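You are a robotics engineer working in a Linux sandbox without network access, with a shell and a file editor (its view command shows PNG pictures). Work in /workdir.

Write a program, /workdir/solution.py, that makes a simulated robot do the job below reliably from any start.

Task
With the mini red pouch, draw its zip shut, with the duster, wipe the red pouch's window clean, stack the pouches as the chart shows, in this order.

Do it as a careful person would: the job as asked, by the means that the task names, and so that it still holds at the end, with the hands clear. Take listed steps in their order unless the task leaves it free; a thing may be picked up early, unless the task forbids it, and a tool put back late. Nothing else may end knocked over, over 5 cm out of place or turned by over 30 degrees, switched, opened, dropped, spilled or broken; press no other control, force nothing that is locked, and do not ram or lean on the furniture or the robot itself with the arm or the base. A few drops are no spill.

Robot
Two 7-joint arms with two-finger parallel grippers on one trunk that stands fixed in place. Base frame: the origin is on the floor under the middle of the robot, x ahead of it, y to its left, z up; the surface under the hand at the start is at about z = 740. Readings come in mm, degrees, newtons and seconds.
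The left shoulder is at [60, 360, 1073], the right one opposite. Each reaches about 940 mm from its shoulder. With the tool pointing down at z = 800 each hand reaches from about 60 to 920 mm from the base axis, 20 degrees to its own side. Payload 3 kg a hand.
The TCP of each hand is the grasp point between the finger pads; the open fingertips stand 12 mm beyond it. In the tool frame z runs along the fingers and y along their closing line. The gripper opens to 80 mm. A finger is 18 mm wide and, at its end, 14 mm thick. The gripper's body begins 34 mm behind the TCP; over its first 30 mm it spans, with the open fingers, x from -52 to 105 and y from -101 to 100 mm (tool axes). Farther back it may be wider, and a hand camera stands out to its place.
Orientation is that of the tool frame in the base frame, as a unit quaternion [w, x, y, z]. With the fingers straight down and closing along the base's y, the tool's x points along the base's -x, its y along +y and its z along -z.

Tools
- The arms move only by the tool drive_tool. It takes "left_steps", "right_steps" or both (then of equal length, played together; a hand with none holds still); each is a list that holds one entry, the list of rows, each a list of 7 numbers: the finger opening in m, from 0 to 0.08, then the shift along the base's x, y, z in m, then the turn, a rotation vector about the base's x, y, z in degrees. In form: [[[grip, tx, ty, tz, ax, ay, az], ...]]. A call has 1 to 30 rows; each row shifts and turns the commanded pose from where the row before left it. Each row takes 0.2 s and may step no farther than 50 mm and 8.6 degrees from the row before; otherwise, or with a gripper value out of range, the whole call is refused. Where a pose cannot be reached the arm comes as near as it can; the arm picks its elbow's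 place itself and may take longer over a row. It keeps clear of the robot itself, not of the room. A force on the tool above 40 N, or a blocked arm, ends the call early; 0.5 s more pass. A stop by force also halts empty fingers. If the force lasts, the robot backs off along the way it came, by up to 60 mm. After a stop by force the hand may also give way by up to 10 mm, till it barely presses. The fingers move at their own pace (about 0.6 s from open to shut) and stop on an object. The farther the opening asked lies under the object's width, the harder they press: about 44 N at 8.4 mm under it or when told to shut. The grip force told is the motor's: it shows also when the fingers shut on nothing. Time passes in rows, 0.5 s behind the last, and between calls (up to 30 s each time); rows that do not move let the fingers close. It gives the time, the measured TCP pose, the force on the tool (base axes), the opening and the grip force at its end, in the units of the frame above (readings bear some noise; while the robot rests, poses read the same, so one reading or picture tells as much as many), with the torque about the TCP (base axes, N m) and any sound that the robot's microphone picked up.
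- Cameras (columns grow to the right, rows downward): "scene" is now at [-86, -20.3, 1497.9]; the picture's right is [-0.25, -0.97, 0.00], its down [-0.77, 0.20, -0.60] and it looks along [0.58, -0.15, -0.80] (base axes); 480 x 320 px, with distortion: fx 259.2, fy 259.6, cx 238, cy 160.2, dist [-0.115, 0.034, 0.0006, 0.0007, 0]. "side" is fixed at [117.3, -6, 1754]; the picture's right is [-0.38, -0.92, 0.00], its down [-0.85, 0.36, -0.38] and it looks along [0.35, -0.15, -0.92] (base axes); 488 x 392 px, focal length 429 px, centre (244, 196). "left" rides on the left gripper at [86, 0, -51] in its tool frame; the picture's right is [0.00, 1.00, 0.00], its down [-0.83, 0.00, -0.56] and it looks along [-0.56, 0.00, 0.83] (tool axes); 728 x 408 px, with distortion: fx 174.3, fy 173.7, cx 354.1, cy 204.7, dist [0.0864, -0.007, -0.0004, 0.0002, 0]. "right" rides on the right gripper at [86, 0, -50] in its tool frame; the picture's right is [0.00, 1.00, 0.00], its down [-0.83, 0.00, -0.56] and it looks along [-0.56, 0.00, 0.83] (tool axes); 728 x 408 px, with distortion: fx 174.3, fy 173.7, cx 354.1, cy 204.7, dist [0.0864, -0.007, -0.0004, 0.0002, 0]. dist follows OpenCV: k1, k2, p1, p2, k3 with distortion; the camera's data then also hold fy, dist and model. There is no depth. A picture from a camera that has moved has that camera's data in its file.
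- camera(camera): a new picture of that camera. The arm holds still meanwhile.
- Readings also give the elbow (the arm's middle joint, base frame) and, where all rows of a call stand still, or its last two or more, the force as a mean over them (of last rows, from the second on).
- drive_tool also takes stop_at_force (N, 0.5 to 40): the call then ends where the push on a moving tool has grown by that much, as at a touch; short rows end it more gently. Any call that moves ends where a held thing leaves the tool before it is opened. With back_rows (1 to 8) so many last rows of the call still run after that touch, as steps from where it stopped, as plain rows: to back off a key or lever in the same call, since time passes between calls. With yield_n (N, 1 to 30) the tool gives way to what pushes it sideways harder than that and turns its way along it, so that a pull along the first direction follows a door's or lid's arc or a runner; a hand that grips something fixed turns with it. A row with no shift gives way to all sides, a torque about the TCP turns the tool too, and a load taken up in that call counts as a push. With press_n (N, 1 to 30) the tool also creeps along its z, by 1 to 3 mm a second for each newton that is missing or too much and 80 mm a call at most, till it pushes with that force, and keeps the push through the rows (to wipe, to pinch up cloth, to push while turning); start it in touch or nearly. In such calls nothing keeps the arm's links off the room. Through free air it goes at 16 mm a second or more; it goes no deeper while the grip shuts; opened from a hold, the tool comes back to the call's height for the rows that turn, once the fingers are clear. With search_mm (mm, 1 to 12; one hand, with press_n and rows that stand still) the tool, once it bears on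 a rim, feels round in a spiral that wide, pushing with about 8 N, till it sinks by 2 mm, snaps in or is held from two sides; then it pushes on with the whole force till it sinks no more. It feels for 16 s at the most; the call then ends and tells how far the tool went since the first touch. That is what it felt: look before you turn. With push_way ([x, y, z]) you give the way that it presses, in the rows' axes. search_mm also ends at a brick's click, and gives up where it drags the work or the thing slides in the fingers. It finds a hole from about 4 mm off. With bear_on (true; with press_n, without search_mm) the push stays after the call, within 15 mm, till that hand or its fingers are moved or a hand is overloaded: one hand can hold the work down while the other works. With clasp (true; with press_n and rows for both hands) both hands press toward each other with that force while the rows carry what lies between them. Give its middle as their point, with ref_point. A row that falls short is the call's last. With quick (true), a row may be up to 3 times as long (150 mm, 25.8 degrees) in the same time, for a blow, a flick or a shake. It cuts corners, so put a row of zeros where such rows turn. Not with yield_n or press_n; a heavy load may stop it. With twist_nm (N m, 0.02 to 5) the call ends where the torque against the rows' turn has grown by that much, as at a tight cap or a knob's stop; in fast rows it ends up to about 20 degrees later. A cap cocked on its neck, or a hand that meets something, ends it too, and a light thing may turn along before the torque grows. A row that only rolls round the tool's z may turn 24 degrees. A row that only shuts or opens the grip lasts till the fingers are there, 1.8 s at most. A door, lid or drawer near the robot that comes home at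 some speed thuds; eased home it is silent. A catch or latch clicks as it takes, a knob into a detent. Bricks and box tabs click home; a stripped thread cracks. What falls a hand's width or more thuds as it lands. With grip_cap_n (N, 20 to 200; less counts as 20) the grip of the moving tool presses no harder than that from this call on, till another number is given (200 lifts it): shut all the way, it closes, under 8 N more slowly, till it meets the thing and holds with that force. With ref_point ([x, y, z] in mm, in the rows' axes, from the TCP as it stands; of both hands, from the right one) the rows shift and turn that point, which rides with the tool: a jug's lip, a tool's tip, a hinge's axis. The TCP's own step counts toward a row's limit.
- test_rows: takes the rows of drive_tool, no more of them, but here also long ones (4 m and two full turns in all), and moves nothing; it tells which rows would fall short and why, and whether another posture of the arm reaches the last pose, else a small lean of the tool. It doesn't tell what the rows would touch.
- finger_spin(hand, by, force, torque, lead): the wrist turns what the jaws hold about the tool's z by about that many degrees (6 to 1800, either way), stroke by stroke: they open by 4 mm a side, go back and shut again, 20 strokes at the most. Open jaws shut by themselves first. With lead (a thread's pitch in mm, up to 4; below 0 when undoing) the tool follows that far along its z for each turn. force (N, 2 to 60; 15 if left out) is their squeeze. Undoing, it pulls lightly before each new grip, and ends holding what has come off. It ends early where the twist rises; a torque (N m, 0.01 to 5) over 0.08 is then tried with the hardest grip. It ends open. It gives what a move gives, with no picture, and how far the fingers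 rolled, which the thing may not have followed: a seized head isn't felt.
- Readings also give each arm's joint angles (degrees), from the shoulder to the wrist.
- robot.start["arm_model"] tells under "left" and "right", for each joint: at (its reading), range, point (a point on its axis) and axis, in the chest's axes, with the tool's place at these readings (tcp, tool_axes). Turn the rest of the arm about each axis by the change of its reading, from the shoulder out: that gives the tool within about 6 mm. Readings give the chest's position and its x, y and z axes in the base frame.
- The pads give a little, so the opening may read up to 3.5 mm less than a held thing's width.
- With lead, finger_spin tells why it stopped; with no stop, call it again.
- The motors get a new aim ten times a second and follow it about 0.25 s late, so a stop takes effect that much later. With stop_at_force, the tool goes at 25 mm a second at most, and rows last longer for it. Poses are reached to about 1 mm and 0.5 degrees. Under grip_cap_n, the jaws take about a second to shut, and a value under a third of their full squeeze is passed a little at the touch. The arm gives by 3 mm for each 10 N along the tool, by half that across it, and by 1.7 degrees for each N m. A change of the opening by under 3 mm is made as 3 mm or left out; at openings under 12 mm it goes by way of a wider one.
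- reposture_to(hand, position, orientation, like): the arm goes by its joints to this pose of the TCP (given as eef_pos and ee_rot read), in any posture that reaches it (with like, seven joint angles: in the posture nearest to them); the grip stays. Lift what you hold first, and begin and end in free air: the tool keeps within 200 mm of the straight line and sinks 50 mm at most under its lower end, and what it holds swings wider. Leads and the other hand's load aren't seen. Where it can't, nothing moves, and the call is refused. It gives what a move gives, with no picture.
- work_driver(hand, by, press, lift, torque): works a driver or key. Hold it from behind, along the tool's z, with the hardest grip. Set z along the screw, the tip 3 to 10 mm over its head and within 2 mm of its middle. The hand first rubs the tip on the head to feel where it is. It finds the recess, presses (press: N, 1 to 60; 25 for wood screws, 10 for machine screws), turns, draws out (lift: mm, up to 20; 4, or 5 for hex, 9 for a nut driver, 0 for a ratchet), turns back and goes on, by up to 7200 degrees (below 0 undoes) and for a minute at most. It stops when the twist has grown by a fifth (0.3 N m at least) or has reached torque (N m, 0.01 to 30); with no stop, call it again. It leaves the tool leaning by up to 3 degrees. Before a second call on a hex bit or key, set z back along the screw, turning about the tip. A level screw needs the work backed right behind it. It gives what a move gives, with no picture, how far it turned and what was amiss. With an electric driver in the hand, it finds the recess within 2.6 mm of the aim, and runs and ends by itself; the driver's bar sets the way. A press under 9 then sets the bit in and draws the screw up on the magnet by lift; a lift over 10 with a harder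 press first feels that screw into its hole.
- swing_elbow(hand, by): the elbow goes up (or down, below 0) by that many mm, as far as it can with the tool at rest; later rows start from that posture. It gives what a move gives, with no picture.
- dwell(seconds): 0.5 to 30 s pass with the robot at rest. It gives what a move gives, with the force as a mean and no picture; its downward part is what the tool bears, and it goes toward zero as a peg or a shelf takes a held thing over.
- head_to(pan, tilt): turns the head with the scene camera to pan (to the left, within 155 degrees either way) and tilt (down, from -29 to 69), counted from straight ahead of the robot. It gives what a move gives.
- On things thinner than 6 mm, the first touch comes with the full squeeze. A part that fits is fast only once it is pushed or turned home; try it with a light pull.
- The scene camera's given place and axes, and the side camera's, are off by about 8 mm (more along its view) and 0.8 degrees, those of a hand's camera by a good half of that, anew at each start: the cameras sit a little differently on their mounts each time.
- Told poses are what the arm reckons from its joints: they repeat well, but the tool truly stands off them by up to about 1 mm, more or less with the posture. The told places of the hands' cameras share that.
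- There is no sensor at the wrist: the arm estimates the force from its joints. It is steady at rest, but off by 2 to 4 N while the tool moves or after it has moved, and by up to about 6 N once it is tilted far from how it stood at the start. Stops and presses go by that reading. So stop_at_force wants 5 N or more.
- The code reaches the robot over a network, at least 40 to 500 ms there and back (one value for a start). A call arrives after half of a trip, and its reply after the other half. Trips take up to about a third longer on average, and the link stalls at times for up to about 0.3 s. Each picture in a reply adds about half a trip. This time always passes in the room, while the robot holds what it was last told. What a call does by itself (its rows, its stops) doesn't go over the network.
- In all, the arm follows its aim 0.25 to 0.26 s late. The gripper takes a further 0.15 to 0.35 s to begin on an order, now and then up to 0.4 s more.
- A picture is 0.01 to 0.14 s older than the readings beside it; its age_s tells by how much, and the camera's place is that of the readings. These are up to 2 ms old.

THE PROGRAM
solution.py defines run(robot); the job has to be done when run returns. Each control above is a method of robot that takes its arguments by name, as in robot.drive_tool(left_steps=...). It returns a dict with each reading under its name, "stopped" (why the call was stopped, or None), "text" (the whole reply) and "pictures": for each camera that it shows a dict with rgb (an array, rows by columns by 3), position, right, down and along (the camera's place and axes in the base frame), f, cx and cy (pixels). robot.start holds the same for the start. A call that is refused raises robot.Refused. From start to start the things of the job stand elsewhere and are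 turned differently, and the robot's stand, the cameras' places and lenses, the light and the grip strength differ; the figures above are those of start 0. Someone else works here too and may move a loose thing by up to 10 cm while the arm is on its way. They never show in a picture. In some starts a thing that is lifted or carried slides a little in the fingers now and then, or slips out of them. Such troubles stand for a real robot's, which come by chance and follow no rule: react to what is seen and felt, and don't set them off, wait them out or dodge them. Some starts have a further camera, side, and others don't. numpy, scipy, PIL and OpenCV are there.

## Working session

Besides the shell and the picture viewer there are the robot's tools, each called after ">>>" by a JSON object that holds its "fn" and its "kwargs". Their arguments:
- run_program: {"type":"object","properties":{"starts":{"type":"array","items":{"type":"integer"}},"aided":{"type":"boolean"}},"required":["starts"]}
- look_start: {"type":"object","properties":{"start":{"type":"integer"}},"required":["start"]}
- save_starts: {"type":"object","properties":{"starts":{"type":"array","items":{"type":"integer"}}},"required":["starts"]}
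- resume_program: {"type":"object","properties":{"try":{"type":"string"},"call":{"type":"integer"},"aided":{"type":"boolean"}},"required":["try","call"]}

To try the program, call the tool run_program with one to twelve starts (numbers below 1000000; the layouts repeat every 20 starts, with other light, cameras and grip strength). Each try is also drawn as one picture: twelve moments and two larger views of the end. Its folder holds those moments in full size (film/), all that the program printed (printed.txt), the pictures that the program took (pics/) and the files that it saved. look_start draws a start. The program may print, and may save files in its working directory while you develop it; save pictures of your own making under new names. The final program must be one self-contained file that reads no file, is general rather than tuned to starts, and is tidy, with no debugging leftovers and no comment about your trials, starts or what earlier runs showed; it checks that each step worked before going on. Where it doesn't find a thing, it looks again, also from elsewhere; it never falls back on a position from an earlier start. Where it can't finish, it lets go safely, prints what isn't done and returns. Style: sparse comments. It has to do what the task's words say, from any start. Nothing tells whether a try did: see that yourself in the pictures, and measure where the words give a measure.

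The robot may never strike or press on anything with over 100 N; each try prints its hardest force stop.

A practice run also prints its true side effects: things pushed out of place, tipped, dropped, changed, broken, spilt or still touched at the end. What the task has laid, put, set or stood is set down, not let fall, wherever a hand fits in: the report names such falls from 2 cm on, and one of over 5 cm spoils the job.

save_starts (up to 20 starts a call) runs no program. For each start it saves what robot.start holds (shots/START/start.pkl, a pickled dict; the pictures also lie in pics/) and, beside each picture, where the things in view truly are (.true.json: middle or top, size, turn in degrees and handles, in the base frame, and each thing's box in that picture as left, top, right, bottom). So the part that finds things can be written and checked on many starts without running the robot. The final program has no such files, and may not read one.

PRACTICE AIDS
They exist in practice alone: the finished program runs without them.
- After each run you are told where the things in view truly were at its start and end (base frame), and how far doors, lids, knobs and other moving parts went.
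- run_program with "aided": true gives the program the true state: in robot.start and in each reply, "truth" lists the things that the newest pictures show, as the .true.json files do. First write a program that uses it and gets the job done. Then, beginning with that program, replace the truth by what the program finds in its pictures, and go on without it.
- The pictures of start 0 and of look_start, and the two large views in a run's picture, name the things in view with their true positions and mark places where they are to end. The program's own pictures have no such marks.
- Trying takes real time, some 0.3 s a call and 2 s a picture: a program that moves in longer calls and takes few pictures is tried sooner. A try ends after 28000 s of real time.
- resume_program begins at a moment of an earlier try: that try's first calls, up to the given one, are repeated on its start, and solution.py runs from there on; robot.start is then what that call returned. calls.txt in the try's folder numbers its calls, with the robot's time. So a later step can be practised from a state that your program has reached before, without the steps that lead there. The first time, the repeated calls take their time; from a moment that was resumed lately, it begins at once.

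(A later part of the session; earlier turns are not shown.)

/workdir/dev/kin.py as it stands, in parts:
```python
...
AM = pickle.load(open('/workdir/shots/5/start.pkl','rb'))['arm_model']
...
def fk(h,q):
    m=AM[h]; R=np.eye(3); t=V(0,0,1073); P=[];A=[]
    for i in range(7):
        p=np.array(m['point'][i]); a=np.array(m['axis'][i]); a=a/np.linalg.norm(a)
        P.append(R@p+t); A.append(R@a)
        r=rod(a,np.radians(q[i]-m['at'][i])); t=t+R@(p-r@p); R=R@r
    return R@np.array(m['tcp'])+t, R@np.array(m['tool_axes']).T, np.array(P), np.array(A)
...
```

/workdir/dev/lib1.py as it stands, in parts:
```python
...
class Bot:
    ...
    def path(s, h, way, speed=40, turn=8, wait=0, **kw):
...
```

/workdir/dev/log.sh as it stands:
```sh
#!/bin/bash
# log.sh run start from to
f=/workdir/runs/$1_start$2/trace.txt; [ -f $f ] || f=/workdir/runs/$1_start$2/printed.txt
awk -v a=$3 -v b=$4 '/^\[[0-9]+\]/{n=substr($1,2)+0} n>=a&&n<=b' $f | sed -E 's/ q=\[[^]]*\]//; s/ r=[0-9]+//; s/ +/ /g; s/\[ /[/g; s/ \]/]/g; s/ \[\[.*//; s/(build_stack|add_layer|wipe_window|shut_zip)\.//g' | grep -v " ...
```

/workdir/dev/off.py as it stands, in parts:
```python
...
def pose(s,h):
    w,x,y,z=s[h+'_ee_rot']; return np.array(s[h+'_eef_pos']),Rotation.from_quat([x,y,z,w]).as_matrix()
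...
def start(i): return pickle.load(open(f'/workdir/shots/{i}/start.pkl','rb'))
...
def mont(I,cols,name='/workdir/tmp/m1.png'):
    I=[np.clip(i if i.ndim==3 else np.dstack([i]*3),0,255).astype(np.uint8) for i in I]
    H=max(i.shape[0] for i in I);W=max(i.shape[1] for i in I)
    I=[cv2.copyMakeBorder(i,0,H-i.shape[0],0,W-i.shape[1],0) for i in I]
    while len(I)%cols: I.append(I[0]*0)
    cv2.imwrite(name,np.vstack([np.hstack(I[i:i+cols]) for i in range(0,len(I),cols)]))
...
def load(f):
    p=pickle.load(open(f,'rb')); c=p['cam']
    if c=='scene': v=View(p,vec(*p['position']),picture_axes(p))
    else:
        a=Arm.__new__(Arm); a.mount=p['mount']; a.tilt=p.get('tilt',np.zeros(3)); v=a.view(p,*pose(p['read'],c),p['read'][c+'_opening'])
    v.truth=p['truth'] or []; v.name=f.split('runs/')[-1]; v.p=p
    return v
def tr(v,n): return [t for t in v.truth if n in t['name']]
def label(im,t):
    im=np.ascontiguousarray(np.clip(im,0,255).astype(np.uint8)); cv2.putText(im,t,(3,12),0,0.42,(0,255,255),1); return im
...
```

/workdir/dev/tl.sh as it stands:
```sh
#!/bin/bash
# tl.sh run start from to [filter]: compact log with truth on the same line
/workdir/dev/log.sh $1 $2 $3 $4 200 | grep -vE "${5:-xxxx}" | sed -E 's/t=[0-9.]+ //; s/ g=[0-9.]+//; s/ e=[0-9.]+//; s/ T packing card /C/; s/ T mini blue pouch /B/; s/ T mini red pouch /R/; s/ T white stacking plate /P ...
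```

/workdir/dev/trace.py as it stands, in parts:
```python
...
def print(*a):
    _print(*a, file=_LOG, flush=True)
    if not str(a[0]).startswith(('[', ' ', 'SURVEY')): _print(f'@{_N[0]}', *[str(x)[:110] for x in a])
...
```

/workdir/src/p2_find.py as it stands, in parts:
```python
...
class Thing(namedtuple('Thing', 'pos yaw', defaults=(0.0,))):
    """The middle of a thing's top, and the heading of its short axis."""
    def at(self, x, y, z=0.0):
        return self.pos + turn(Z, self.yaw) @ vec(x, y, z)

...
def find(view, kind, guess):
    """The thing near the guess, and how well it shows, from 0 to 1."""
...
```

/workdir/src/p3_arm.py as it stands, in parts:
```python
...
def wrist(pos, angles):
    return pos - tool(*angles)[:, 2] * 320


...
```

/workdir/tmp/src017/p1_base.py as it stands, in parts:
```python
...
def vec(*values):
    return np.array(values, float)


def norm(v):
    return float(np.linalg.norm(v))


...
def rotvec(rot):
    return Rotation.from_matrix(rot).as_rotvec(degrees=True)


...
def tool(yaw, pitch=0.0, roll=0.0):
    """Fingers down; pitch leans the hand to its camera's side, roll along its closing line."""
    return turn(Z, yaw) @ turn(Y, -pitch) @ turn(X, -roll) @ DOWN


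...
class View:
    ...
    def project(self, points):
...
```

```bash
cd /workdir && cat > tmp/z4.py <<'E'
exec(open('/workdir/dev/off.py').read())
I=[]
for s in (1,9,10,14,17,13):
    fs=sorted(glob.glob(f'runs/019_start{s}/*inspect_zip*.pkl'))
    i=0;n=0
    while i<len(fs):
        v=load(fs[i])
        if 'locate' in fs[i]:
            red,_=find(v,'red',Thing(vec(*tr(v,'red')[0]['centre'][:2],785))); i+=1; continue
        V=[v,load(fs[i+1])]; i+=2; n+=1
        if n<=2:
          for w in V:
            im=cv2.resize(np.clip(w.rgb[...,::-1]*1.3,0,255).astype(np.uint8),None,fx=3,fy=3,interpolation=cv2.INTER_CUBIC)
            c=(w.project(red.at(*((60,-50,-18) if n==2 else (-50,-80,-18))))*3).astype(int); I.append(im[c[1]-100:c[1]+100,c[0]-100:c[0]+100])
mont(I,8)
E
python tmp/z4.py; grep -h -i "zip\|slider" runs/019_start10/*.txt | grep -v "^\[" | head -5
```

```text
@52 shut_zip: the slider is not at its end
@78 shut_zip: the pull is not between the fingers
shut_zip: the slider is not at its end
shut_zip: the pull is not between the fingers
```

View /workdir/tmp/m1.png

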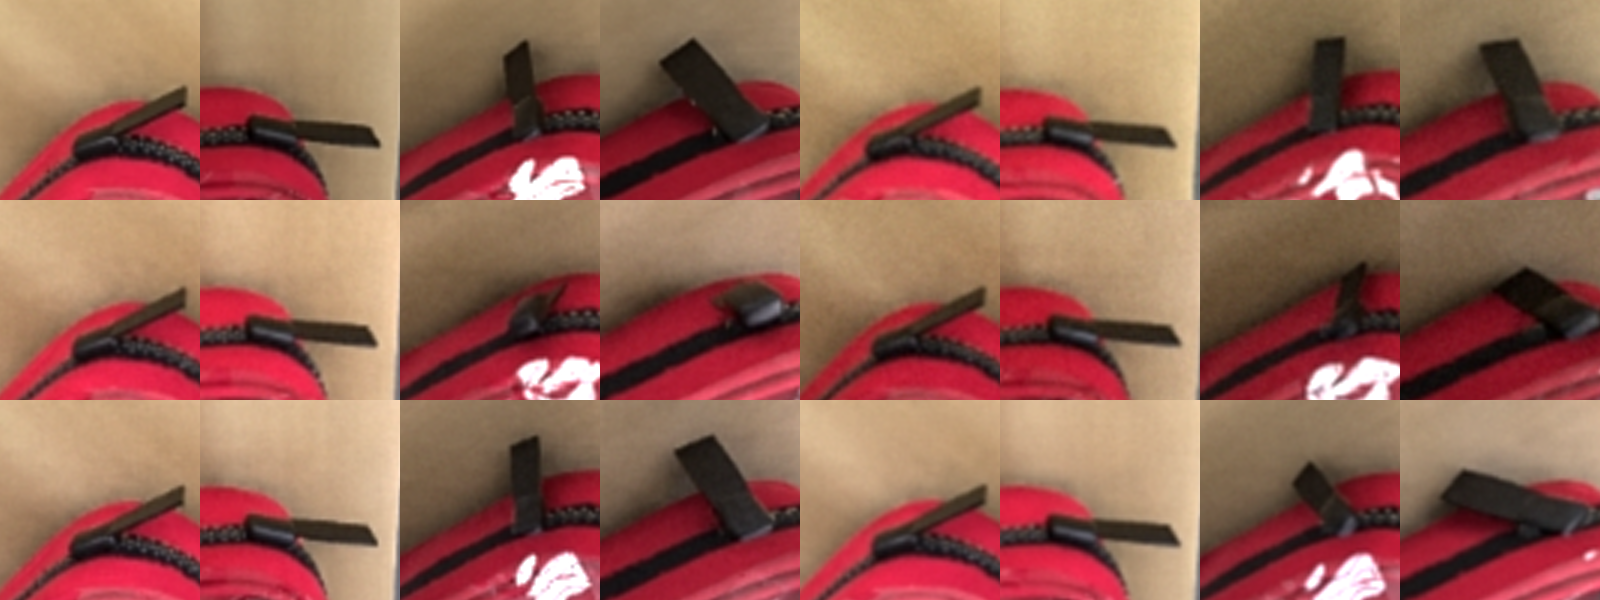

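```bash
cd /workdir && for s in 1 3 6 8 9 10 13 14 15 17; do echo S$s; grep -E "draw_zip r" runs/019_start$s/trace.txt | head -7 | tail -4 | head -3| sed -E 's/ q=.*\]//; s/ r=[0-9]+//'; grep -E "find red" runs/019_start$s/trace.txt | sed -n 11,12p; done; ls runs/019_start10 | head -30
```

```text
S1
[31] t=49.0 shut_zip.draw_zip r [ 379.6 -181.2  767.3] a=[85 -2  0] e=1.2 F=[ 0.  -0.1  3.6] o=1.3 g=23.6
[35] t=62.6 shut_zip.draw_zip r [ 471.5 -177.5  766.5] a=[145  13   0] e=40.6 F=[-1.3  0.   0.7] o=1.3 g=23.7
[36] t=66.4 shut_zip.draw_zip r [ 488.6 -142.1  766.6] a=[145  13   0] e=2.5 F=[ 2.4 -5.5  0.3] o=1.3 g=24.2
    >> find red [420.8 -90.9 785.1] yaw 0.0 q=0.94 (guess [421.1 -90.9 785.1] -0)
    >> find red [420.8 -92.4 785.1] yaw 0.2 q=0.93 (guess [420.8 -90.9 785.1] 0)
S3
[31] t=60.1 shut_zip.draw_zip r [ 379.6 -280.8  766.8] a=[85 -8  0] e=1.0 F=[-0.2  0.4  1.2] o=1.6 g=28.1
[35] t=75.1 shut_zip.draw_zip r [ 480.  -266.5  772. ] a=[145  13   0] e=29.3 F=[-0.4 -1.5 -1.9] o=1.6 g=27.7
[36] t=78.6 shut_zip.draw_zip r [ 487.8 -240.6  766.7] a=[145  13   0] e=2.3 F=[ 0.8 -7.2  0.5] o=1.6 g=28.0
    >> find red [ 419.8 -189.5  785.1] yaw 0.2 q=0.93 (guess [ 420.5 -189.9  785.1] 0)
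    >> find red [ 422.  -189.9  785.1] yaw 1.8 q=0.92 (guess [ 419.8 -189.5  785.1] 0)
S6
[38] t=53.5 shut_zip.draw_zip r [ 429.6 -131.3  766.6] a=[85  0  0] e=0.7 F=[-0.7  0.6  2. ] o=1.4 g=34.4
[42] t=66.7 shut_zip.draw_zip r [ 527.9 -121.2  766.1] a=[145  13   0] e=32.8 F=[-2.2 -2.2  0.2] o=1.4 g=34.2
[43] t=69.7 shut_zip.draw_zip r [537.5 -91.8 766.3] a=[145  13   0] e=2.2 F=[ 1.5 -6.9 -2.3] o=1.4 g=34.0
    >> find red [470.2 -40.  785. ] yaw -0.2 q=0.95 (guess [470.6 -39.6 785. ] -1)
    >> find red [473.4 -38.5 785. ] yaw 3.5 q=0.95 (guess [470.2 -40.  785. ] -0)
S8
[31] t=49.9 shut_zip.draw_zip r [ 328.9 -180.2  766.4] a=[85 -8  0] e=0.6 F=[-1.2  1.4  2.8] o=1.6 g=24.8
[35] t=63.3 shut_zip.draw_zip r [ 427.4 -170.4  765.8] a=[145  13   0] e=32.6 F=[-2.2 -0.5  0.7] o=1.6 g=24.9
[36] t=66.6 shut_zip.draw_zip r [ 437.3 -141.   766.7] a=[145  13   0] e=1.9 F=[ 2.3 -6.5  0.9] o=1.6 g=24.6
    >> find red [370.1 -89.9 785.1] yaw 0.0 q=0.94 (guess [370.1 -89.9 785.1] -0)
    >> find red [372.  -89.5 785.1] yaw 1.2 q=0.91 (guess [370.1 -89.9 785.1] 0)
S9
[31] t=49.9 shut_zip.draw_zip r [ 530.1 -129.4  767.7] a=[85  0  0] e=1.7 F=[0.2 0.9 2.5] o=1.5 g=35.0
[35] t=63.8 shut_zip.draw_zip r [ 635.  -109.4  766.7] a=[145  13   0] e=20.8 F=[-1.  -2.6  0.9] o=1.5 g=35.0
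[36] t=66.0 shut_zip.draw_zip r [638.4 -90.9 767.6] a=[145  13   0] e=2.7 F=[ 2.1 -5.1  1.9] o=1.5 g=35.0
    >> find red [570.1 -38.8 785.4] yaw -0.2 q=0.93 (guess [570.5 -38.4 785.4] -1)
    >> find red [569.8 -41.9 785.4] yaw -1.5 q=0.92 (guess [570.1 -38.8 785.4] -0)
S10
[31] t=52.7 shut_zip.draw_zip r [ 479.  -181.   766.9] a=[86  0  0] e=1.1 F=[ 0.  -0.4  3.5] o=1.3 g=40.4
[35] t=66.9 shut_zip.draw_zip r [ 566.9 -177.7  766.2] a=[146  13   0] e=51.3 F=[-3.   0.   0.9] o=1.3 g=40.5
[36] t=71.0 shut_zip.draw_zip r [ 587.  -140.2  766.3] a=[146  13   0] e=1.8 F=[ 2.7 -6.2  0.1] o=1.3 g=40.4
    >> find red [519.1 -89.9 784.8] yaw 0.5 q=0.92 (guess [519.5 -89.9 784.8] 0)
    >> find red [522.6 -87.6 784.8] yaw 4.2 q=0.91 (guess [519.1 -89.9 784.8] 0)
S13
[31] t=47.9 shut_zip.draw_zip r [ 429.4 -230.9  766. ] a=[85  0  0] e=0.5 F=[-0.8 -0.6  2.7] o=1.4 g=33.3
[35] t=60.8 shut_zip.draw_zip r [ 524.1 -224.   766. ] a=[145  13   0] e=36.6 F=[-1.6 -1.6 -0.8] o=1.4 g=33.2
[36] t=64.0 shut_zip.draw_zip r [ 537.2 -191.2  768.6] a=[145  13   0] e=1.7 F=[ 3.5 -6.9  0.1] o=1.4 g=33.3
    >> find red [ 470.2 -140.5  784.6] yaw 0.0 q=0.91 (guess [ 470.2 -140.1  784.6] -0)
    >> find red [ 469.1 -143.6  784.6] yaw -0.2 q=0.91 (guess [ 470.2 -140.5  784.6] 0)
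S14
[31] t=57.9 shut_zip.draw_zip r [ 380.7 -230.4  766.8] a=[85 -6  0] e=1.0 F=[-1.3 -2.3  4. ] o=1.4 g=35.7
[35] t=72.7 shut_zip.draw_zip r [ 480.5 -217.1  766.1] a=[145  13   0] e=29.0 F=[-2.8 -2.9 -0.5] o=1.4 g=35.7
[36] t=75.8 shut_zip.draw_zip r [ 488.6 -190.7  766. ] a=[145  13   0] e=2.2 F=[ 1.9 -7.3  0.2] o=1.4 g=36.5
    >> find red [ 420.5 -139.9  785. ] yaw 0.2 q=0.93 (guess [ 420.1 -139.1  785. ] 0)
    >> find red [ 424.4 -138.4  785. ] yaw 3.8 q=0.91 (guess [ 420.5 -139.9  785. ] 0)
S15
[31] t=56.8 shut_zip.draw_zip r [ 379.5 -130.9  766.8] a=[86  0  0] e=1.6 F=[-1.7  0.5  1.4] o=1.6 g=20.3
[35] t=71.0 shut_zip.draw_zip r [ 484.3 -109.3  769.2] a=[146  13   0] e=20.4 F=[-3.1 -3.6 -0.7] o=1.6 g=19.8
[36] t=73.5 shut_zip.draw_zip r [487.2 -89.9 769.9] a=[146  13   0] e=1.5 F=[ 0.5 -6.5 -0.1] o=1.6 g=20.0
    >> find red [418.8 -40.  784.6] yaw 0.5 q=0.93 (guess [419.1 -40.  784.6] 0)
    >> find red [420.6 -40.8 784.6] yaw 2.8 q=0.89 (guess [418.8 -40.  784.6] 0)
S17
[31] t=51.0 shut_zip.draw_zip r [ 379.4 -130.3  767.3] a=[85  0  0] e=1.0 F=[-0.1 -0.4  2.9] o=1.3 g=45.0
[35] t=64.6 shut_zip.draw_zip r [ 480.  -117.1  767.1] a=[145  13   0] e=28.6 F=[-1.5 -1.3  1.3] o=1.3 g=44.4
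[36] t=67.9 shut_zip.draw_zip r [487.5 -91.6 766.4] a=[145  13   0] e=2.3 F=[ 1.9 -5.8  0.6] o=1.3 g=44.8
    >> find red [420.5 -39.8 785.3] yaw -0.2 q=0.92 (guess [420.1 -39.8 785.3] -0)
    >> find red [420.9 -41.2 785.3] yaw -0.8 q=0.92 (guess [420.5 -39.8 785.3] -0)
002_survey.scan.overview.pkl
004_survey.study_chart.pkl
006_survey.study_chart.pkl
008_survey.study_chart.pkl
011_survey.gauge.locate.pkl
018_survey.gauge.pkl
020_shut_zip.inspect_zip.locate.pkl
023_shut_zip.inspect_zip.pkl
025_shut_zip.inspect_zip.pkl
027_shut_zip.draw_zip.pkl
029_shut_zip.draw_zip.pkl
037_shut_zip.draw_zip.pkl
047_shut_zip.inspect_zip.locate.pkl
050_shut_zip.inspect_zip.pkl
052_shut_zip.inspect_zip.pkl
057_shut_zip.inspect_zip.locate.pkl
060_shut_zip.inspect_zip.pkl
062_shut_zip.inspect_zip.pkl
066_shut_zip.inspect_zip.pkl
068_shut_zip.inspect_zip.pkl
072_shut_zip.inspect_zip.pkl
074_shut_zip.inspect_zip.pkl
076_shut_zip.draw_zip.pkl
078_shut_zip.draw_zip.pkl
085_wipe_window.take_duster.locate.pkl
092_wipe_window.wipe_half.locate.pkl
106_wipe_window.wipe_half.locate.pkl
114_wipe_window.wipe_half.locate.pkl
128_wipe_window.wipe_half.locate.pkl
138_wipe_window.locate.pkl
```

```bash
cd /workdir && for d in runs/01[5-8]_start*; do echo $d $(grep -E "^LAYER|^END|^add_layer" $d/trace.txt | sed 's/LAYER //' | tr '\n' ';' | sed -E 's/ +/ /g' | cut -c1-420); done; python -c "import mujoco" ; nproc
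```

```text
runs/016_start0
runs/016_start11
runs/016_start12
runs/016_start16
runs/016_start20
runs/016_start21
runs/016_start23
runs/016_start24
runs/016_start28
runs/016_start3
runs/016_start4
runs/016_start8
runs/017_start0 card [-3.1 -2.2 0. ] 0.5;blue [ 1.5 -1.9 0. ] 0.2;card [-5. -1.1 0. ] 0.5;blue [-1.1 -1.5 0. ] -0.5;card [2. 0.7 0. ] 1.2;blue [-1.5 -1.1 0. ] -0.5;card [5. 2.2 0. ] 1.0;add_layer: the pouch is not between the fingers;red [-4.6 -1.1 0. ] 0.8;
runs/017_start1 card [-7.5 -1.3 0. ] 0.2;again card [-1.5 0.5 0. ] 0.0;blue [ 0.2 -1.6 0. ] -1.5;card [-15. 0.2 0. ] 1.8;add_layer: reposture_to was refused: it found no way there; nothing moved;add_layer: reposture_to was refused: it found no way there; nothing moved;add_layer: reposture_to was refused: it found no way there; nothing moved;END reposture_to was refused: it found no way there; nothing moved;
runs/017_start11 card [-29.5 0.8 0. ] 0.0;again card [ 1.9 -0.4 0. ] -0.8;blue [ 0.8 -0.7 0. ] -0.8;card [-7.8 0.7 0. ] -3.2;add_layer: reposture_to was refused: it found no way there; nothing moved;add_layer: reposture_to was refused: it found no way there; nothing moved;add_layer: reposture_to was refused: it found no way there; nothing moved;END reposture_to was refused: it found no way there; nothing moved;
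runs/017_start12 add_layer: stopped (right hand): the held thing left the tool; the commanded pose is now the measured one;add_layer: the card thing was not found;add_layer: the card thing was not found;END the card thing was not found;
runs/017_start2 card [-13.4 0. 0. ] 0.5;again card [-0.8 -0.4 0. ] 0.0;blue [ 0.8 -1.5 0. ] -0.2;card [-5. -1.9 0. ] 0.5;blue [-1.1 0. 0. ] -0.5;card [ 4.3 -2.6 0. ] -0.2;blue [-1.9 -1.1 0. ] -0.5;card [ 0.8 19.6 0. ] 1.8;add_layer: the pouch is not between the fingers;red [-5. -1.4 0. ] -0.5;
runs/017_start3 card [-1.3 -1.6 0. ] 0.2;blue [ 2.7 -1.6 0. ] -0.8;card [-11.8 4.6 0. ] -0.2;blue [-0.5 -4.3 0. ] -3.0;card [-28.8 4.1 0. ] -3.8;blue [-2.7 -2.5 0. ] -2.0;card [51.5 14.7 0. ] -4.8;add_layer: the pouch is not between the fingers;add_layer: the pouch is not between the fingers;add_layer: the pouch is not between the fingers;END the pouch is not between the fingers;
runs/017_start6 card [-0.7 -0.2 0. ] -0.2;blue [ 1.6 -1.6 0. ] -0.8;card [-10.1 0.9 0. ] -0.5;blue [-0.2 -2.4 0. ] -2.8;card [5.5 3.3 0. ] -2.2;blue [-3.3 0.3 0. ] -0.5;card [-8. 0.5 0. ] -1.8;red [-7.2 0.6 0. ] -0.8;
runs/017_start7 card [-4.4 -0.4 0. ] 1.2;blue [ 1.7 -1.1 0. ] -0.8;card [-12.4 2.4 0. ] -2.0;blue [-2.1 -4. 0. ] -4.2;card [ 5.5 -2.3 0. ] -0.2;blue [-2. -0.9 0. ] 0.0;card [ 3.5 -23.2 0. ] -2.5;add_layer: the pouch is not between the fingers;red [-4.9 -1.6 0. ] -0.8;
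runs/017_start8 card [-62.5 -0.4 0. ] 0.2;again card [-2.1 1.6 0. ] -0.5;blue [ 2.5 -3. 0. ] -0.2;card [-6. -0.1 0. ] -2.2;blue [ 1.7 -1.6 0. ] -2.5;card [-9.4 5.1 0. ] -2.5;blue [-1.8 -1.4 0. ] -1.8;card [ -7.5 -18.4 0. ] 0.2;add_layer: the pouch is not between the fingers;add_layer: the pouch is not between the fingers;add_layer: the pouch is not between the fingers;END the pouch is not between the fingers;
runs/017_start9 card [-2.8 1.1 0. ] -0.5;add_layer: reposture_to was refused: it found no way there; nothing moved;add_layer: reposture_to was refused: it found no way there; nothing moved;add_layer: reposture_to was refused: it found no way there; nothing moved;END reposture_to was refused: it found no way there; nothing moved;
runs/018_start6
2grep: runs/016_start0/trace.txt: No such file or directory
grep: runs/016_start11/trace.txt: No such file or directory
grep: runs/016_start12/trace.txt: No such file or directory
grep: runs/016_start16/trace.txt: No such file or directory
grep: runs/016_start20/trace.txt: No such file or directory
grep: runs/016_start21/trace.txt: No such file or directory
grep: runs/016_start23/trace.txt: No such file or directory
grep: runs/016_start24/trace.txt: No such file or directory
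grep: runs/016_start28/trace.txt: No such file or directory
grep: runs/016_start3/trace.txt: No such file or directory
grep: runs/016_start4/trace.txt: No such file or directory
grep: runs/016_start8/trace.txt: No such file or directory
grep: runs/018_start6/trace.txt: No such file or directory
```

```bash
cd /workdir && grep -n "lay_card" runs/017_start3/trace.txt | awk -F'[][]' '{print $2}' | tr '\n' ' '; dev/tl.sh 017 3 168 225 "take_card|take_pouch|next_pouch" | cut -c1-330 | grep -E "lay_card|add_layer.locate" | head -40
```

```text
132 133 134 135 136 137 138 139 163 164 165 166 167 191 192 193 194 195 217 218 219 220 221 [191] lay_card.swing r [604.6 -322. 980.9] a=[15 0 22] o=1.6 |C[606,-334,951] 15 68  | >> find blue [599.2 -310.7 810.3] yaw -76.8 q=0.67 (guess [599.9 -310.3 810.3] -77)
[193] lay_card r [604.6 -321.7 893.4] a=[15 0 22] o=1.6 |C[601,-302,784] 18 0  |C[606,-334,864] 15 68  |B[597,-315,799] 813
[194] lay_card r [604.4 -321.7 892.9] a=[15 0 22] o=80 |C[602,-301,785] 18 2  |C[604,-312,855] 14 45  |B[599,-312,802] 819
[195] lay_card r [593.4 -281.5 821.8] a=[15 0 13] o=80 |C[602,-301,785] 18 3  |C[597,-288,818] 12 2  |B[599,-315,801] 817
[217] lay_card.swing r [604. -316.4 981.5] a=[14 0 22] o=1.6 |C[625,-323,951] 14 68  | >> find blue [596.6 -298.3 836.8] yaw -77.5 q=0.74 (guess [598.1 -297.5 836.8] -78)
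[219] lay_card r [602.9 -315.9 918.9] a=[14 0 22] o=1.6 |C[624,-323,889] 14 68 
[220] lay_card r [602.9 -315.9 919.1] a=[14 0 22] o=79.7 |C[624,-340,833] 9 4  |C[593,-314,809] 25 3 
[221] lay_card r [592.6 -273.7 847.8] a=[14 0 13] o=79.7 |C[626,-353,833] 8 5  |C[595,-322,809] 26 4  |B[598,-310,823] 838 |B[605,-352,795] 807
```

```bash
cd /workdir && cat dev/kin.py; python -c "
import pickle
s=pickle.load(open('shots/0/start.pkl','rb'))
for j in s['arm_model']['right']['joints']: print(j)
" 2>&1 | cut -c1-200
```

```text
import numpy as np, pickle
from scipy.spatial.transform import Rotation as Rot
from scipy.spatial import cKDTree
from lib0 import rot, Rz, DOWN, V, rotvec
AM = pickle.load(open('/workdir/shots/5/start.pkl','rb'))['arm_model']
def rod(a,t):
    K=np.array([[0,-a[2],a[1]],[a[2],0,-a[0]],[-a[1],a[0],0]]); return np.eye(3)+np.sin(t)*K+(1-np.cos(t))*K@K
def fk(h,q):
    m=AM[h]; R=np.eye(3); t=V(0,0,1073); P=[];A=[]
    for i in range(7):
        p=np.array(m['point'][i]); a=np.array(m['axis'][i]); a=a/np.linalg.norm(a)
        P.append(R@p+t); A.append(R@a)
        r=rod(a,np.radians(q[i]-m['at'][i])); t=t+R@(p-r@p); R=R@r
    return R@np.array(m['tcp'])+t, R@np.array(m['tool_axes']).T, np.array(P), np.array(A)
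def jac(h,q):
    p,R,P,A=fk(h,q); return p,R,np.vstack([np.cross(A,p-P).T/1000,A.T])
def box(x,y,z,s=8):
    g=[np.linspace(a,b,int(abs(b-a)/s)+2) for a,b in (x,y,z)]
    X=np.stack(np.meshgrid(*g,indexing='ij'),-1); m=np.ones(X.shape[:3],bool); m[1:-1,1:-1,1:-1]=False
    return X[m]
def cyl(r,z0,z1):
    a,z=np.meshgrid(np.linspace(0,2*np.pi,36),np.arange(z0,z1+1,8)); return np.c_[r*np.cos(a).ravel(),r*np.sin(a).ravel(),z.ravel()]
HAND=np.vstack([box((-24,24),(-102,102),(-34,-60)),box((-32,32),(-104,104),(-60,-100)),box((-52,-30),(-25,25),(-52,-100)),box((62,108),(-22,22),(-36,-85)),box((30,70),(-10,10),(-70,-110)),cyl(47,-160,-100),cyl(54,-295,-160)])
def hand(p,R,g=0):
    f=np.vstack([box((-9,9),(g/2,g/2+15),(12,-8),4),box((-10,10),(g/2,g/2+26),(-18,-34),4)])
    return np.vstack([HAND,f,f*[1,-1,1]])@R.T+p
def dist(a,b): return cKDTree(a).query(b)[0].min()
Traceback (most recent call last):
  File "<string>", line 4, in <module>
    for j in s['arm_model']['right']['joints']: print(j)
             ~~~~~~~~~~~~~~~~~~~~~~~^^^^^^^^^^
KeyError: 'joints'
```

```bash
cd /workdir && cat > tmp/k9.py <<'E'
import sys; sys.path.insert(0,'/workdir/dev')
import kin
exec(open('/workdir/dev/off.py').read())
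from scipy.optimize import least_squares
R=np.array(kin.AM['right']['range']); print(R.tolist())
def ik(pos,ang,q0):
    T=tool(*ang)
    def f(q):
        p,r,_,_=kin.fk('right',q); return np.r_[p-pos,5*rotvec(r@T.T),0.01*(q-q0)]
    s=least_squares(f,np.clip(q0,R[:,0]+1,R[:,1]-1),bounds=(R[:,0],R[:,1]),max_nfev=60); return s.x,norm(s.fun[:6])
for (x,y,yaw) in [(540,-245,0),(556,-199,-45),(590,-145,0),(602,-316,-74),(646,-189,4),(690,-295,0),(740,-145,0),(740,-195,0),(520,-268,0),(576,-283,0)]:
    sp=Thing(vec(x,y,783.5),yaw); o=[]
    pos=sp.at(0,0,145); ang=(yaw+90,0,0)
    w=wrist(pos,ang)-vec(60,-360,1073); b=np.degrees(np.arctan2(w[1],w[0]))
    q=vec(b,20,0,125,0,35,-(ang[0]-b))
    for roll in (0,20,35,45,52,60,70):
        ang=(yaw+90,0,roll); pos=sp.at(60,0)-tool(*ang)[:,2]*87
        q,e=ik(pos,ang,q)
        if roll>=45: o.append(f'{roll}: e={e:.0f} {np.round(q).astype(int).tolist()}')
    print((x,y,yaw),*o)
E
python tmp/k9.py
```

```text
[[-164.0, 164.0], [-99.0, 99.0], [-164.0, 164.0], [6.0, 174.0], [-164.0, 164.0], [-33.0, 179.0], [-209.0, 119.0]]
(540, -245, 0) 45: e=25 [67, 32, -47, 155, 0, -33, -57] 52: e=53 [83, 44, -58, 155, 0, -33, -42] 60: e=71 [103, 73, -64, 155, 0, -33, -9] 70: e=62 [117, 99, -55, 155, 13, -33, 13]
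(556, -199, -45) 45: e=0 [48, 21, -22, 134, -74, 37, 49] 52: e=0 [52, 23, -22, 133, -79, 43, 56] 60: e=0 [56, 27, -22, 132, -81, 50, 63] 70: e=0 [60, 34, -22, 130, -82, 59, 69]
(590, -145, 0) 45: e=0 [70, 40, -41, 141, 10, -28, -56] 52: e=9 [85, 54, -55, 142, 0, -33, -32] 60: e=25 [97, 73, -63, 142, 0, -33, -12] 70: e=22 [110, 99, -65, 142, 3, -33, 14]
(602, -316, -74) 45: e=0 [34, 26, -19, 125, -56, 46, 46] 52: e=0 [37, 29, -20, 123, -59, 52, 51] 60: e=0 [41, 34, -21, 121, -61, 58, 56] 70: e=0 [45, 41, -21, 117, -63, 66, 60]
(646, -189, 4) 45: e=0 [43, 36, -23, 135, 8, -31, -73] 52: e=24 [60, 45, -41, 135, 0, -33, -54] 60: e=52 [79, 63, -57, 134, 0, -33, -31] 70: e=59 [98, 99, -66, 134, 6, -33, 6]
(690, -295, 0) 45: e=0 [18, 36, -11, 130, 4, -30, -82] 52: e=27 [30, 39, -23, 130, 0, -33, -72] 60: e=64 [49, 49, -41, 129, 0, -33, -55] 70: e=82 [83, 99, -67, 128, 6, -33, 2]
(740, -145, 0) 45: e=0 [48, 48, -31, 113, 2, -16, -58] 52: e=0 [53, 53, -35, 115, 9, -26, -58] 60: e=2 [67, 70, -54, 115, 0, -33, -29] 70: e=13 [82, 98, -71, 115, 0, -33, 5]
(740, -195, 0) 45: e=0 [39, 45, -25, 117, 4, -20, -67] 52: e=0 [43, 49, -28, 118, 9, -30, -67] 60: e=20 [62, 65, -51, 117, 0, -33, -36] 70: e=33 [80, 99, -71, 116, 1, -33, 4]
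(520, -268, 0) 45: e=35 [66, 28, -48, 159, 0, -33, -61] 52: e=63 [84, 40, -60, 159, 0, -33, -45] 60: e=82 [106, 75, -63, 159, 0, -33, -6] 70: e=69 [121, 99, -51, 159, 16, -33, 14]
(576, -283, 0) 45: e=25 [44, 28, -32, 150, 0, -33, -69] 52: e=57 [61, 35, -46, 150, 0, -33, -59] 60: e=86 [87, 62, -62, 150, 0, -33, -26] 70: e=83 [107, 99, -58, 150, 13, -33, 8]
```

```bash
cd /workdir && cat > tmp/k10.py <<'E'
exec(open('tmp/k9.py').read().split('for (x,y,yaw)')[0])
for (x,y,yaw) in [(540,-245,0),(590,-145,0),(646,-189,4),(690,-295,0),(740,-145,0),(520,-268,0),(576,-283,0),(600,-390,0),(668,-141,78),(668,-141,-102)]:
    sp=Thing(vec(x,y,783.5),yaw); o=[]
    for roll in (50,60,70):
        ang=(yaw+90,0,roll); pos=sp.at(60,0)-tool(*ang)[:,2]*87
        w=wrist(pos,ang)-vec(60,-360,1073); b=np.degrees(np.arctan2(w[1],w[0]))
        q,e=ik(pos,ang,vec(b+25,35,-25,135,-130,55,80))
        o.append(f'{roll}: e={e:.0f} {np.round(q).astype(int).tolist()}')
    print((x,y,yaw),*o,kin.fk('right',q)[2][[3,5]].round().tolist())
E
python tmp/k10.py | sed 's/, /,/g'; grep -h "find plate" runs/019_start{1,3,6,8}/trace.txt runs/017_start{7,12}/trace.txt | cut -c1-70 | head -20
```

```text
[[-164.0,164.0],[-99.0,99.0],[-164.0,164.0],[6.0,174.0],[-164.0,164.0],[-33.0,179.0],[-209.0,119.0]]
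(540,-245,0) 50: e=0 [42,16,-26,142,-160,26,88] 60: e=0 [49,18,-29,148,-159,42,93] 70: e=0 [55,25,-30,152,-155,59,99] [[206.0,-221.0,1330.0],[353.0,-231.0,966.0]]
(590,-145,0) 50: e=0 [50,26,-26,127,-141,19,78] 60: e=0 [56,27,-28,132,-144,34,87] 70: e=0 [61,32,-29,136,-143,49,93] [[204.0,-178.0,1303.0],[404.0,-141.0,967.0]]
(646,-189,4) 50: e=0 [33,29,-16,118,-158,16,84] 60: e=0 [41,30,-21,126,-161,32,92] 70: e=0 [47,33,-24,131,-159,48,96] [[247.0,-212.0,1296.0],[459.0,-193.0,966.0]]
(690,-295,0) 50: e=0 [4,31,1,114,-164,15,78] 60: e=0 [-36,39,41,124,-164,38,55] 70: e=13 [60,48,-46,126,-164,44,118] [[249.0,-154.0,1242.0],[498.0,-242.0,951.0]]
(740,-145,0) 50: e=0 [35,43,-22,96,-132,6,65] 60: e=0 [37,42,-20,103,-145,21,80] 70: e=0 [42,44,-22,108,-148,37,88] [[283.0,-198.0,1247.0],[554.0,-148.0,967.0]]
(520,-268,0) 50: e=0 [41,13,-26,147,-163,28,89] 60: e=0 [47,16,-29,153,-162,45,94] 70: e=0 [54,23,-31,156,-158,62,100] [[205.0,-231.0,1336.0],[333.0,-253.0,965.0]]
(576,-283,0) 50: e=0 [10,17,-1,137,-164,25,81] 60: e=2 [-43,28,48,146,-164,48,62] 70: e=0 [54,29,-36,148,-163,57,104] [[223.0,-217.0,1317.0],[389.0,-261.0,964.0]]
(600,-390,0) 50: e=0 [-67,37,56,135,-164,26,42] 60: e=16 [-103,99,67,142,-164,46,-24] 70: e=38 [62,45,-49,145,-164,60,119] [[238.0,-160.0,1259.0],[403.0,-311.0,936.0]]
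(668,-141,78) 50: e=22 [-27,67,45,80,-164,-33,-8] 60: e=22 [-35,77,53,80,-164,-33,-17] 70: e=31 [-41,88,59,80,-164,-33,-26] [[347.0,-513.0,1042.0],[665.0,-375.0,857.0]]
(668,-141,-102) 50: e=0 [26,58,8,65,-40,97,55] 60: e=0 [33,71,2,47,-41,108,50] 70: e=12 [48,92,-50,27,-1,115,34] [[317.0,-169.0,1010.0],[626.0,62.0,934.0]]
    >> find plate [ 646.9 -190.2  757.1] yaw 4.2 q=0.74 (guess [ 629.6
    >> find plate [ 646.9 -187.6  757.1] yaw 4.2 q=0.74 (guess [ 646.9
    >> find plate [ 604.  -315.7  757.1] yaw -73.3 q=0.80 (guess [ 598
    >> find plate [ 603.3 -315.7  757.1] yaw -73.3 q=0.83 (guess [ 604
    >> find plate [ 669.6 -140.8  757. ] yaw -12.0 q=0.78 (guess [ 659
    >> find plate [ 670.4 -139.3  757. ] yaw -12.0 q=0.73 (guess [ 669
    >> find plate [ 557.5 -198.4  757.1] yaw -45.0 q=0.80 (guess [ 546
    >> find plate [ 557.9 -198.   757.1] yaw -45.0 q=0.73 (guess [ 557
    >> find plate [ 629.7 -238.5  757.4] yaw 9.3 q=0.85 (guess [ 615.1
    >> find plate [ 629.  -236.6  757.4] yaw 9.1 q=0.75 (guess [ 629.7
    >> find plate [ 681.5 -267.7  756.8] yaw 2.0 q=0.77 (guess [ 669.6
    >> find plate [ 683.  -264.2  756.8] yaw 1.8 q=0.59 (guess [ 681.5
    >> find plate [ 681.9 -264.9  756.8] yaw 1.3 q=0.38 (guess [ 681.5
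```

```bash
cd /workdir && ls runs/017_start12/*lay_card* runs/016_start12/*lay_card* ; dev/tl.sh 017 12 20 60 | cut -c1-250 | grep -E "take_card|lay_card" | head -24; cat > tmp/c7.py <<'E'
exec(open('/workdir/dev/off.py').read())
I=[]
for f in sorted(glob.glob('runs/017_start12/*lay_card*'))+sorted(glob.glob('runs/017_start0/*lay_card*'))+sorted(glob.glob('runs/017_start6/*lay_card*'))[:2]:
    v=load(f); pos,rot=pose(v.p['read'],'right')
    c=min(tr(v,'packing card'),key=lambda t:norm(t['centre']-pos),default=None)
    I.append(label(v.rgb[:,190:530,::-1],f[5:21]+str(np.round((c['centre']-pos)@rot)) if c else ''))
mont(I,5)
E
python tmp/c7.py
```

```text
runs/016_start12/028_build_stack.add_layer.lay_card.pkl
runs/017_start12/216_build_stack.add_layer.lay_card.pkl
runs/017_start12/249_build_stack.add_layer.lay_card.pkl
```

View /workdir/tmp/m1.png

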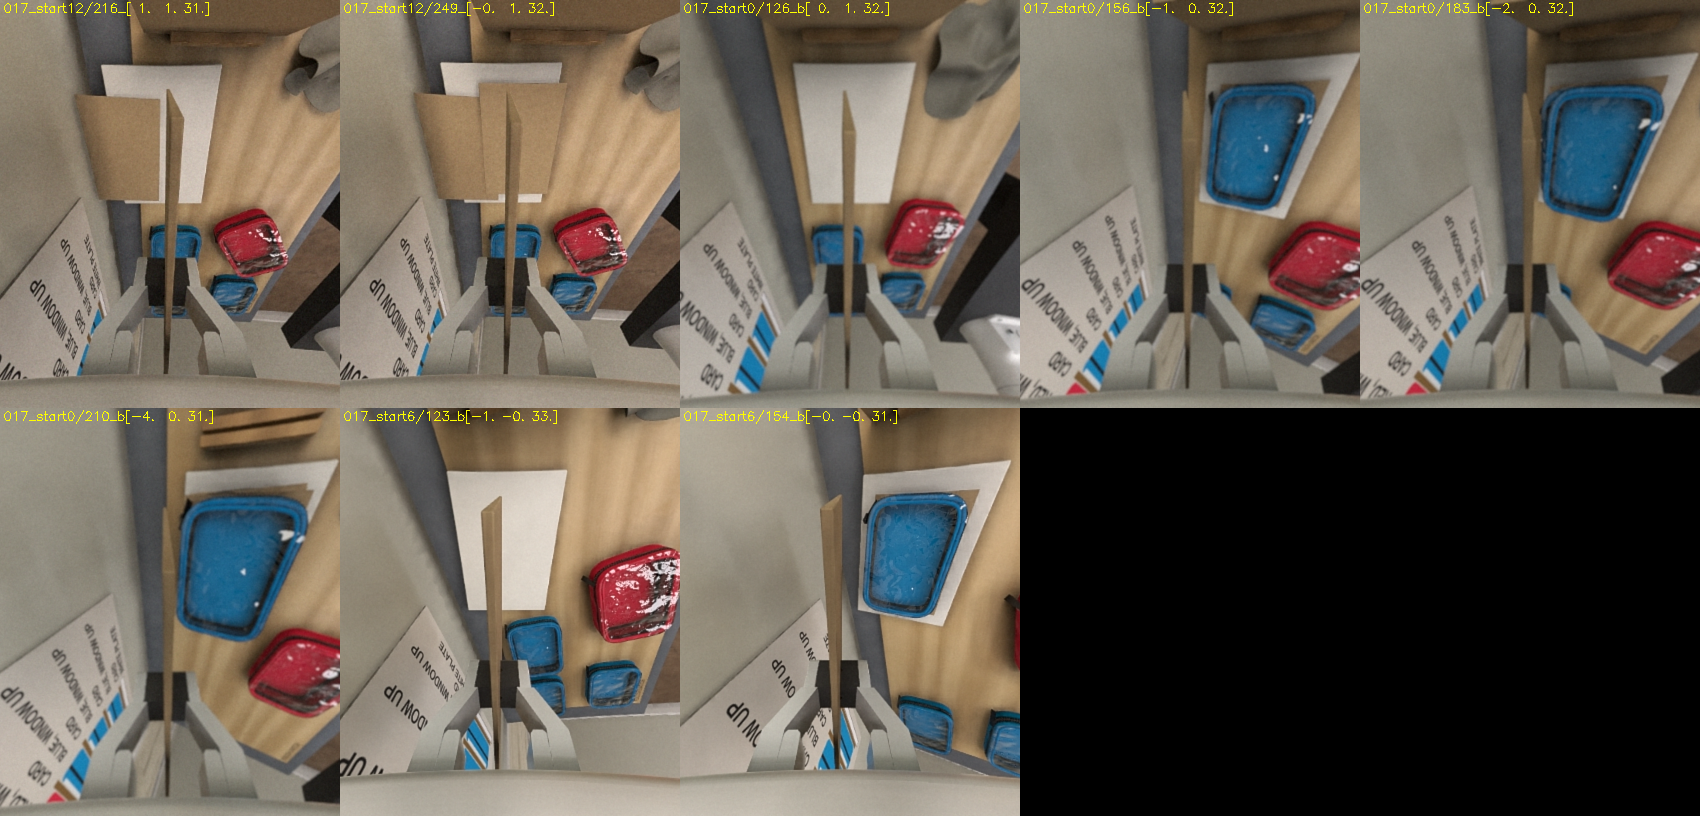

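```bash
cd /workdir && grep -n -B3 -A3 "left the tool" runs/017_start12/trace.txt | sed -E 's/ q=\[[^]]*\]//' | cut -c1-210 | head -30; grep -E "^(@|[a-z_]+:)" runs/017_start12/printed.txt | head; grep -E -A2 "^\[(2[5-9]|3[0-2])\]" runs/016_start12/printed.txt | sed -E 's/ q=\[[^]]*\]//' | cut -c1-170 | head -24
```

```text
335-        T packing card [625, -467, 949] 0.0 90  
336-[202] t=394.2 r=1537 add_layer.lay_card.swing r [ 630.2 -366.   980.4] a=[46  0  0] e=0.9 F=[-0.4 -0.4 -0.3] o=1.5 g=35.7
337-        T packing card [630, -367, 949] 45.0 90  
338:[203] t=396.0 r=1541 add_layer.lay_card.swing r [ 674.3 -269.3  980.2] a=[92  0  0] e=2.2 F=[ 0.1 -0.7  0.4] o=0.0 g=26.2 STOP stopped (right hand): the held thing left the tool; the commanded pose is now t
339-        T packing card [739, -254, 758] 91.0 178  
340:add_layer: stopped (right hand): the held thing left the tool; the commanded pose is now the measured one
341-[204] t=397.6 r=1542 build_stack.let_go r [ 674.2 -269.5  980.3] a=[91  0  0] e=0.3 F=[ 0.  -0.8  0.5] o=28.1 g=0.2
342-        T packing card [739, -254, 758] 91.0 180  
343-[205] t=398.9 r=1543 build_stack.let_go.rise r [ 674.4 -269.5 1025.6] a=[91  0  0] e=0.5 F=[-0.7 -1.5 -1. ] o=28.1 g=0.1
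@29 shut_zip: the pull is not between the fingers
@121 wipe_window: the pouch slides about under the duster
@182 wipe_window: the pouch slides about under the duster
@203 add_layer: stopped (right hand): the held thing left the tool; the commanded pose is now the measured one
@237 add_layer: the card thing was not found
@269 add_layer: the card thing was not found
@272 END the card thing was not found
[25] t=44.6 r=96 build_stack.add_layer.take_card r [ 624.7 -465.8  845.5] a=[0 0 0] e=0.9 F=[-1.4 -0.8  1.2] o=1.5 g=36.2
[26] t=46.7 r=101 build_stack.add_layer.take_card r [ 624.7 -465.4  975.2] a=[0 0 0] e=1.1 F=[-1.4 -2.1 -0.4] o=1.1 g=36.0
        T packing card [625, -466, 914] 0.0 90  
[27] t=49.0 r=108 add_layer.lay_card.swing r [ 687.  -265.   975.9] a=[92  0 22] e=0.3 F=[-0.9 -0.7  0. ] o=0.8 g=36.3
        T packing card [625, -429, 804] 0.0 87  
        T packing card [710, -264, 920] 92.0 67  
[28] pic right build_stack.add_layer.lay_card
    >> find plate [ 682.3 -263.9  757. ] yaw 1.9 q=0.78 (guess [ 681.2 -265.   757. ] 2)
[29] t=51.6 r=116 build_stack.add_layer.lay_card r [ 688.  -264.1  851.2] a=[92  0 22] e=2.7 F=[-1.1 -0.3  4.3] o=1.1 g=35.5
        T packing card [718, -262, 798] 92.0 59  
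        T white stacking plate [682, -268, 762] 92.0 14  
[30] t=53.9 r=120 build_stack.add_layer.lay_card r [ 688.3 -263.9  851.5] a=[92  0 22] e=3.1 F=[-1.  -0.2 -1. ] o=80.2 g=0.0
        T packing card [725, -264, 758] 93.0 0  
        T white stacking plate [681, -268, 753] 92.0 0  
[31] t=57.6 r=127 build_stack.add_layer.lay_card r [ 649.6 -265.6  781.7] a=[92  0 14] e=0.9 F=[-0.3 -1.3  1.5] o=80.2 g=0.0
[32] t=58.8 r=129 build_stack.add_layer.locate r [ 649.3 -265.9  903.9] a=[92  0 14] e=0.3 F=[-0.7 -1.2 -0.9] o=80.2 g=0.1
[33] t=61.5 r=133 add_layer.locate.swing r [ 726.9 -263.8  919.3] a=[0 0 0] e=0.5 F=[-1.9 -1.3 -0.1] o=80.2 g=0.0
[34] pic right build_stack.add_layer.locate
```

```bash
cd /workdir && cat > tmp/k11.py <<'E'
exec(open('tmp/k9.py').read().split('for (x,y,yaw)')[0])
for (x,y,yaw) in [(460,-245,0),(520,-268,0),(540,-245,0),(590,-295,0),(640,-245,0),(740,-145,0)]:
  for z in (757,836):
    sp=Thing(vec(x,y,z),yaw); o=[]
    for roll in (22,26,30,34):
        ang=(yaw+90,0,roll); pos=sp.at(42,0)-tool(*ang)[:,2]*87
        w=wrist(pos,ang)-vec(60,-360,1073); b=np.degrees(np.arctan2(w[1],w[0]))
        q,e=ik(pos,ang,vec(b,20,0,125,0,0,-(ang[0]-b)))
        o.append(f'{roll}: e={e:.0f} j3={q[2]:.0f} j4={q[3]:.0f} j6={q[5]:.0f} |')
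    print((x,y,z),*o)
E
python tmp/k11.py | tail -12; grep -h "lay_card r" runs/017_start0/trace.txt | cut -c1-190 | sed -n 3,9p
```

```text
(460, -245, 757) 22: e=0 j3=3 j4=148 j6=2 | 26: e=0 j3=18 j4=147 j6=7 | 30: e=0 j3=24 j4=148 j6=11 | 34: e=0 j3=22 j4=149 j6=16 |
(460, -245, 836) 22: e=0 j3=11 j4=162 j6=5 | 26: e=0 j3=3 j4=160 j6=2 | 30: e=0 j3=-12 j4=156 j6=4 | 34: e=0 j3=-22 j4=155 j6=7 |
(520, -268, 757) 22: e=0 j3=-21 j4=143 j6=-5 | 26: e=0 j3=18 j4=139 j6=6 | 30: e=0 j3=33 j4=140 j6=12 | 34: e=0 j3=-10 j4=158 j6=-33 |
(520, -268, 836) 22: e=0 j3=-4 j4=153 j6=5 | 26: e=0 j3=-9 j4=152 j6=1 | 30: e=0 j3=-8 j4=147 j6=0 | 34: e=0 j3=3 j4=144 j6=2 |
(540, -245, 757) 22: e=0 j3=-24 j4=148 j6=-7 | 26: e=0 j3=8 j4=136 j6=4 | 30: e=0 j3=24 j4=137 j6=11 | 34: e=0 j3=-13 j4=154 j6=-29 |
(540, -245, 836) 22: e=0 j3=-9 j4=149 j6=7 | 26: e=0 j3=-16 j4=149 j6=2 | 30: e=0 j3=-13 j4=145 j6=1 | 34: e=0 j3=1 j4=142 j6=3 |
(590, -295, 757) 22: e=0 j3=-9 j4=141 j6=-4 | 26: e=0 j3=-10 j4=144 j6=-12 | 30: e=0 j3=-9 j4=146 j6=-19 | 34: e=0 j3=-8 j4=147 j6=-26 |
(590, -295, 836) 22: e=0 j3=-7 j4=143 j6=7 | 26: e=0 j3=-17 j4=146 j6=0 | 30: e=0 j3=-27 j4=149 j6=-7 | 34: e=0 j3=13 j4=135 j6=1 |
(640, -245, 757) 22: e=0 j3=-11 j4=130 j6=2 | 26: e=0 j3=-14 j4=133 j6=-5 | 30: e=0 j3=-16 j4=135 j6=-12 | 34: e=0 j3=-15 j4=137 j6=-19 |
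(640, -245, 836) 22: e=0 j3=-9 j4=131 j6=12 | 26: e=0 j3=-16 j4=134 j6=5 | 30: e=0 j3=-25 j4=137 j6=-2 | 34: e=0 j3=-28 j4=140 j6=-9 |
(740, -145, 757) 22: e=0 j3=-9 j4=102 j6=16 | 26: e=0 j3=-13 j4=105 j6=10 | 30: e=0 j3=-17 j4=108 j6=3 | 34: e=0 j3=-22 j4=111 j6=-3 |
(740, -145, 836) 22: e=0 j3=-8 j4=103 j6=24 | 26: e=0 j3=-12 j4=107 j6=17 | 30: e=0 j3=-17 j4=111 j6=10 | 34: e=0 j3=-23 j4=114 j6=4 |
[129] t=246.4 r=756 build_stack.add_layer.lay_card r [ 522.1 -268.2  843.9] a=[90  0  0] e=12.1 F=[-0.3 -0.1  1. ] o=1.6 g=44.2 q=[ 11  12   1 143   0  25 -78] STOP stopped in row 4 (right h
[130] t=248.6 r=762 build_stack.add_layer.lay_card r [ 517.4 -267.9  840. ] a=[90  0 22] e=0.5 F=[-0.5  0.1  0.9] o=1.6 g=44.0 q=[ 41  16 -35 153 -35 -10 -46]
[131] t=250.4 r=767 build_stack.add_layer.lay_card r [ 517.4 -267.8  839.6] a=[90  0 22] e=0.6 F=[-0.8  1.   1.7] o=79.7 g=0.0 q=[ 41  16 -35 153 -35 -10 -46]
[132] t=254.0 r=773 build_stack.add_layer.lay_card r [ 476.3 -267.8  781.8] a=[90  0 14] e=0.7 F=[0.1 0.6 0.2] o=79.7 g=0.2 q=[ 29  22 -23 154 -37 -10 -44]
[157] t=301.1 r=943 build_stack.add_layer.lay_card r [ 531.2 -269.1  865.5] a=[90  0 22] e=0.6 F=[-1.4  0.9  1.4] o=1.6 g=44.0 q=[ 13  10 -11 148 -58  -1 -30]
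[158] t=302.7 r=949 build_stack.add_layer.lay_card r [ 531.2 -269.6  865.6] a=[90  0 22] e=0.4 F=[-0.3  0.5  1.1] o=80.0 g=0.0 q=[ 13  10 -11 148 -57  -1 -30]
[159] t=307.1 r=973 build_stack.add_layer.lay_card r [ 488.7 -269.4  795.4] a=[90  0 13] e=0.9 F=[ 1.4 -0.6 -0.2] o=80.0 g=0.2 q=[ 11  19  -8 150 -53  -2 -34]
```

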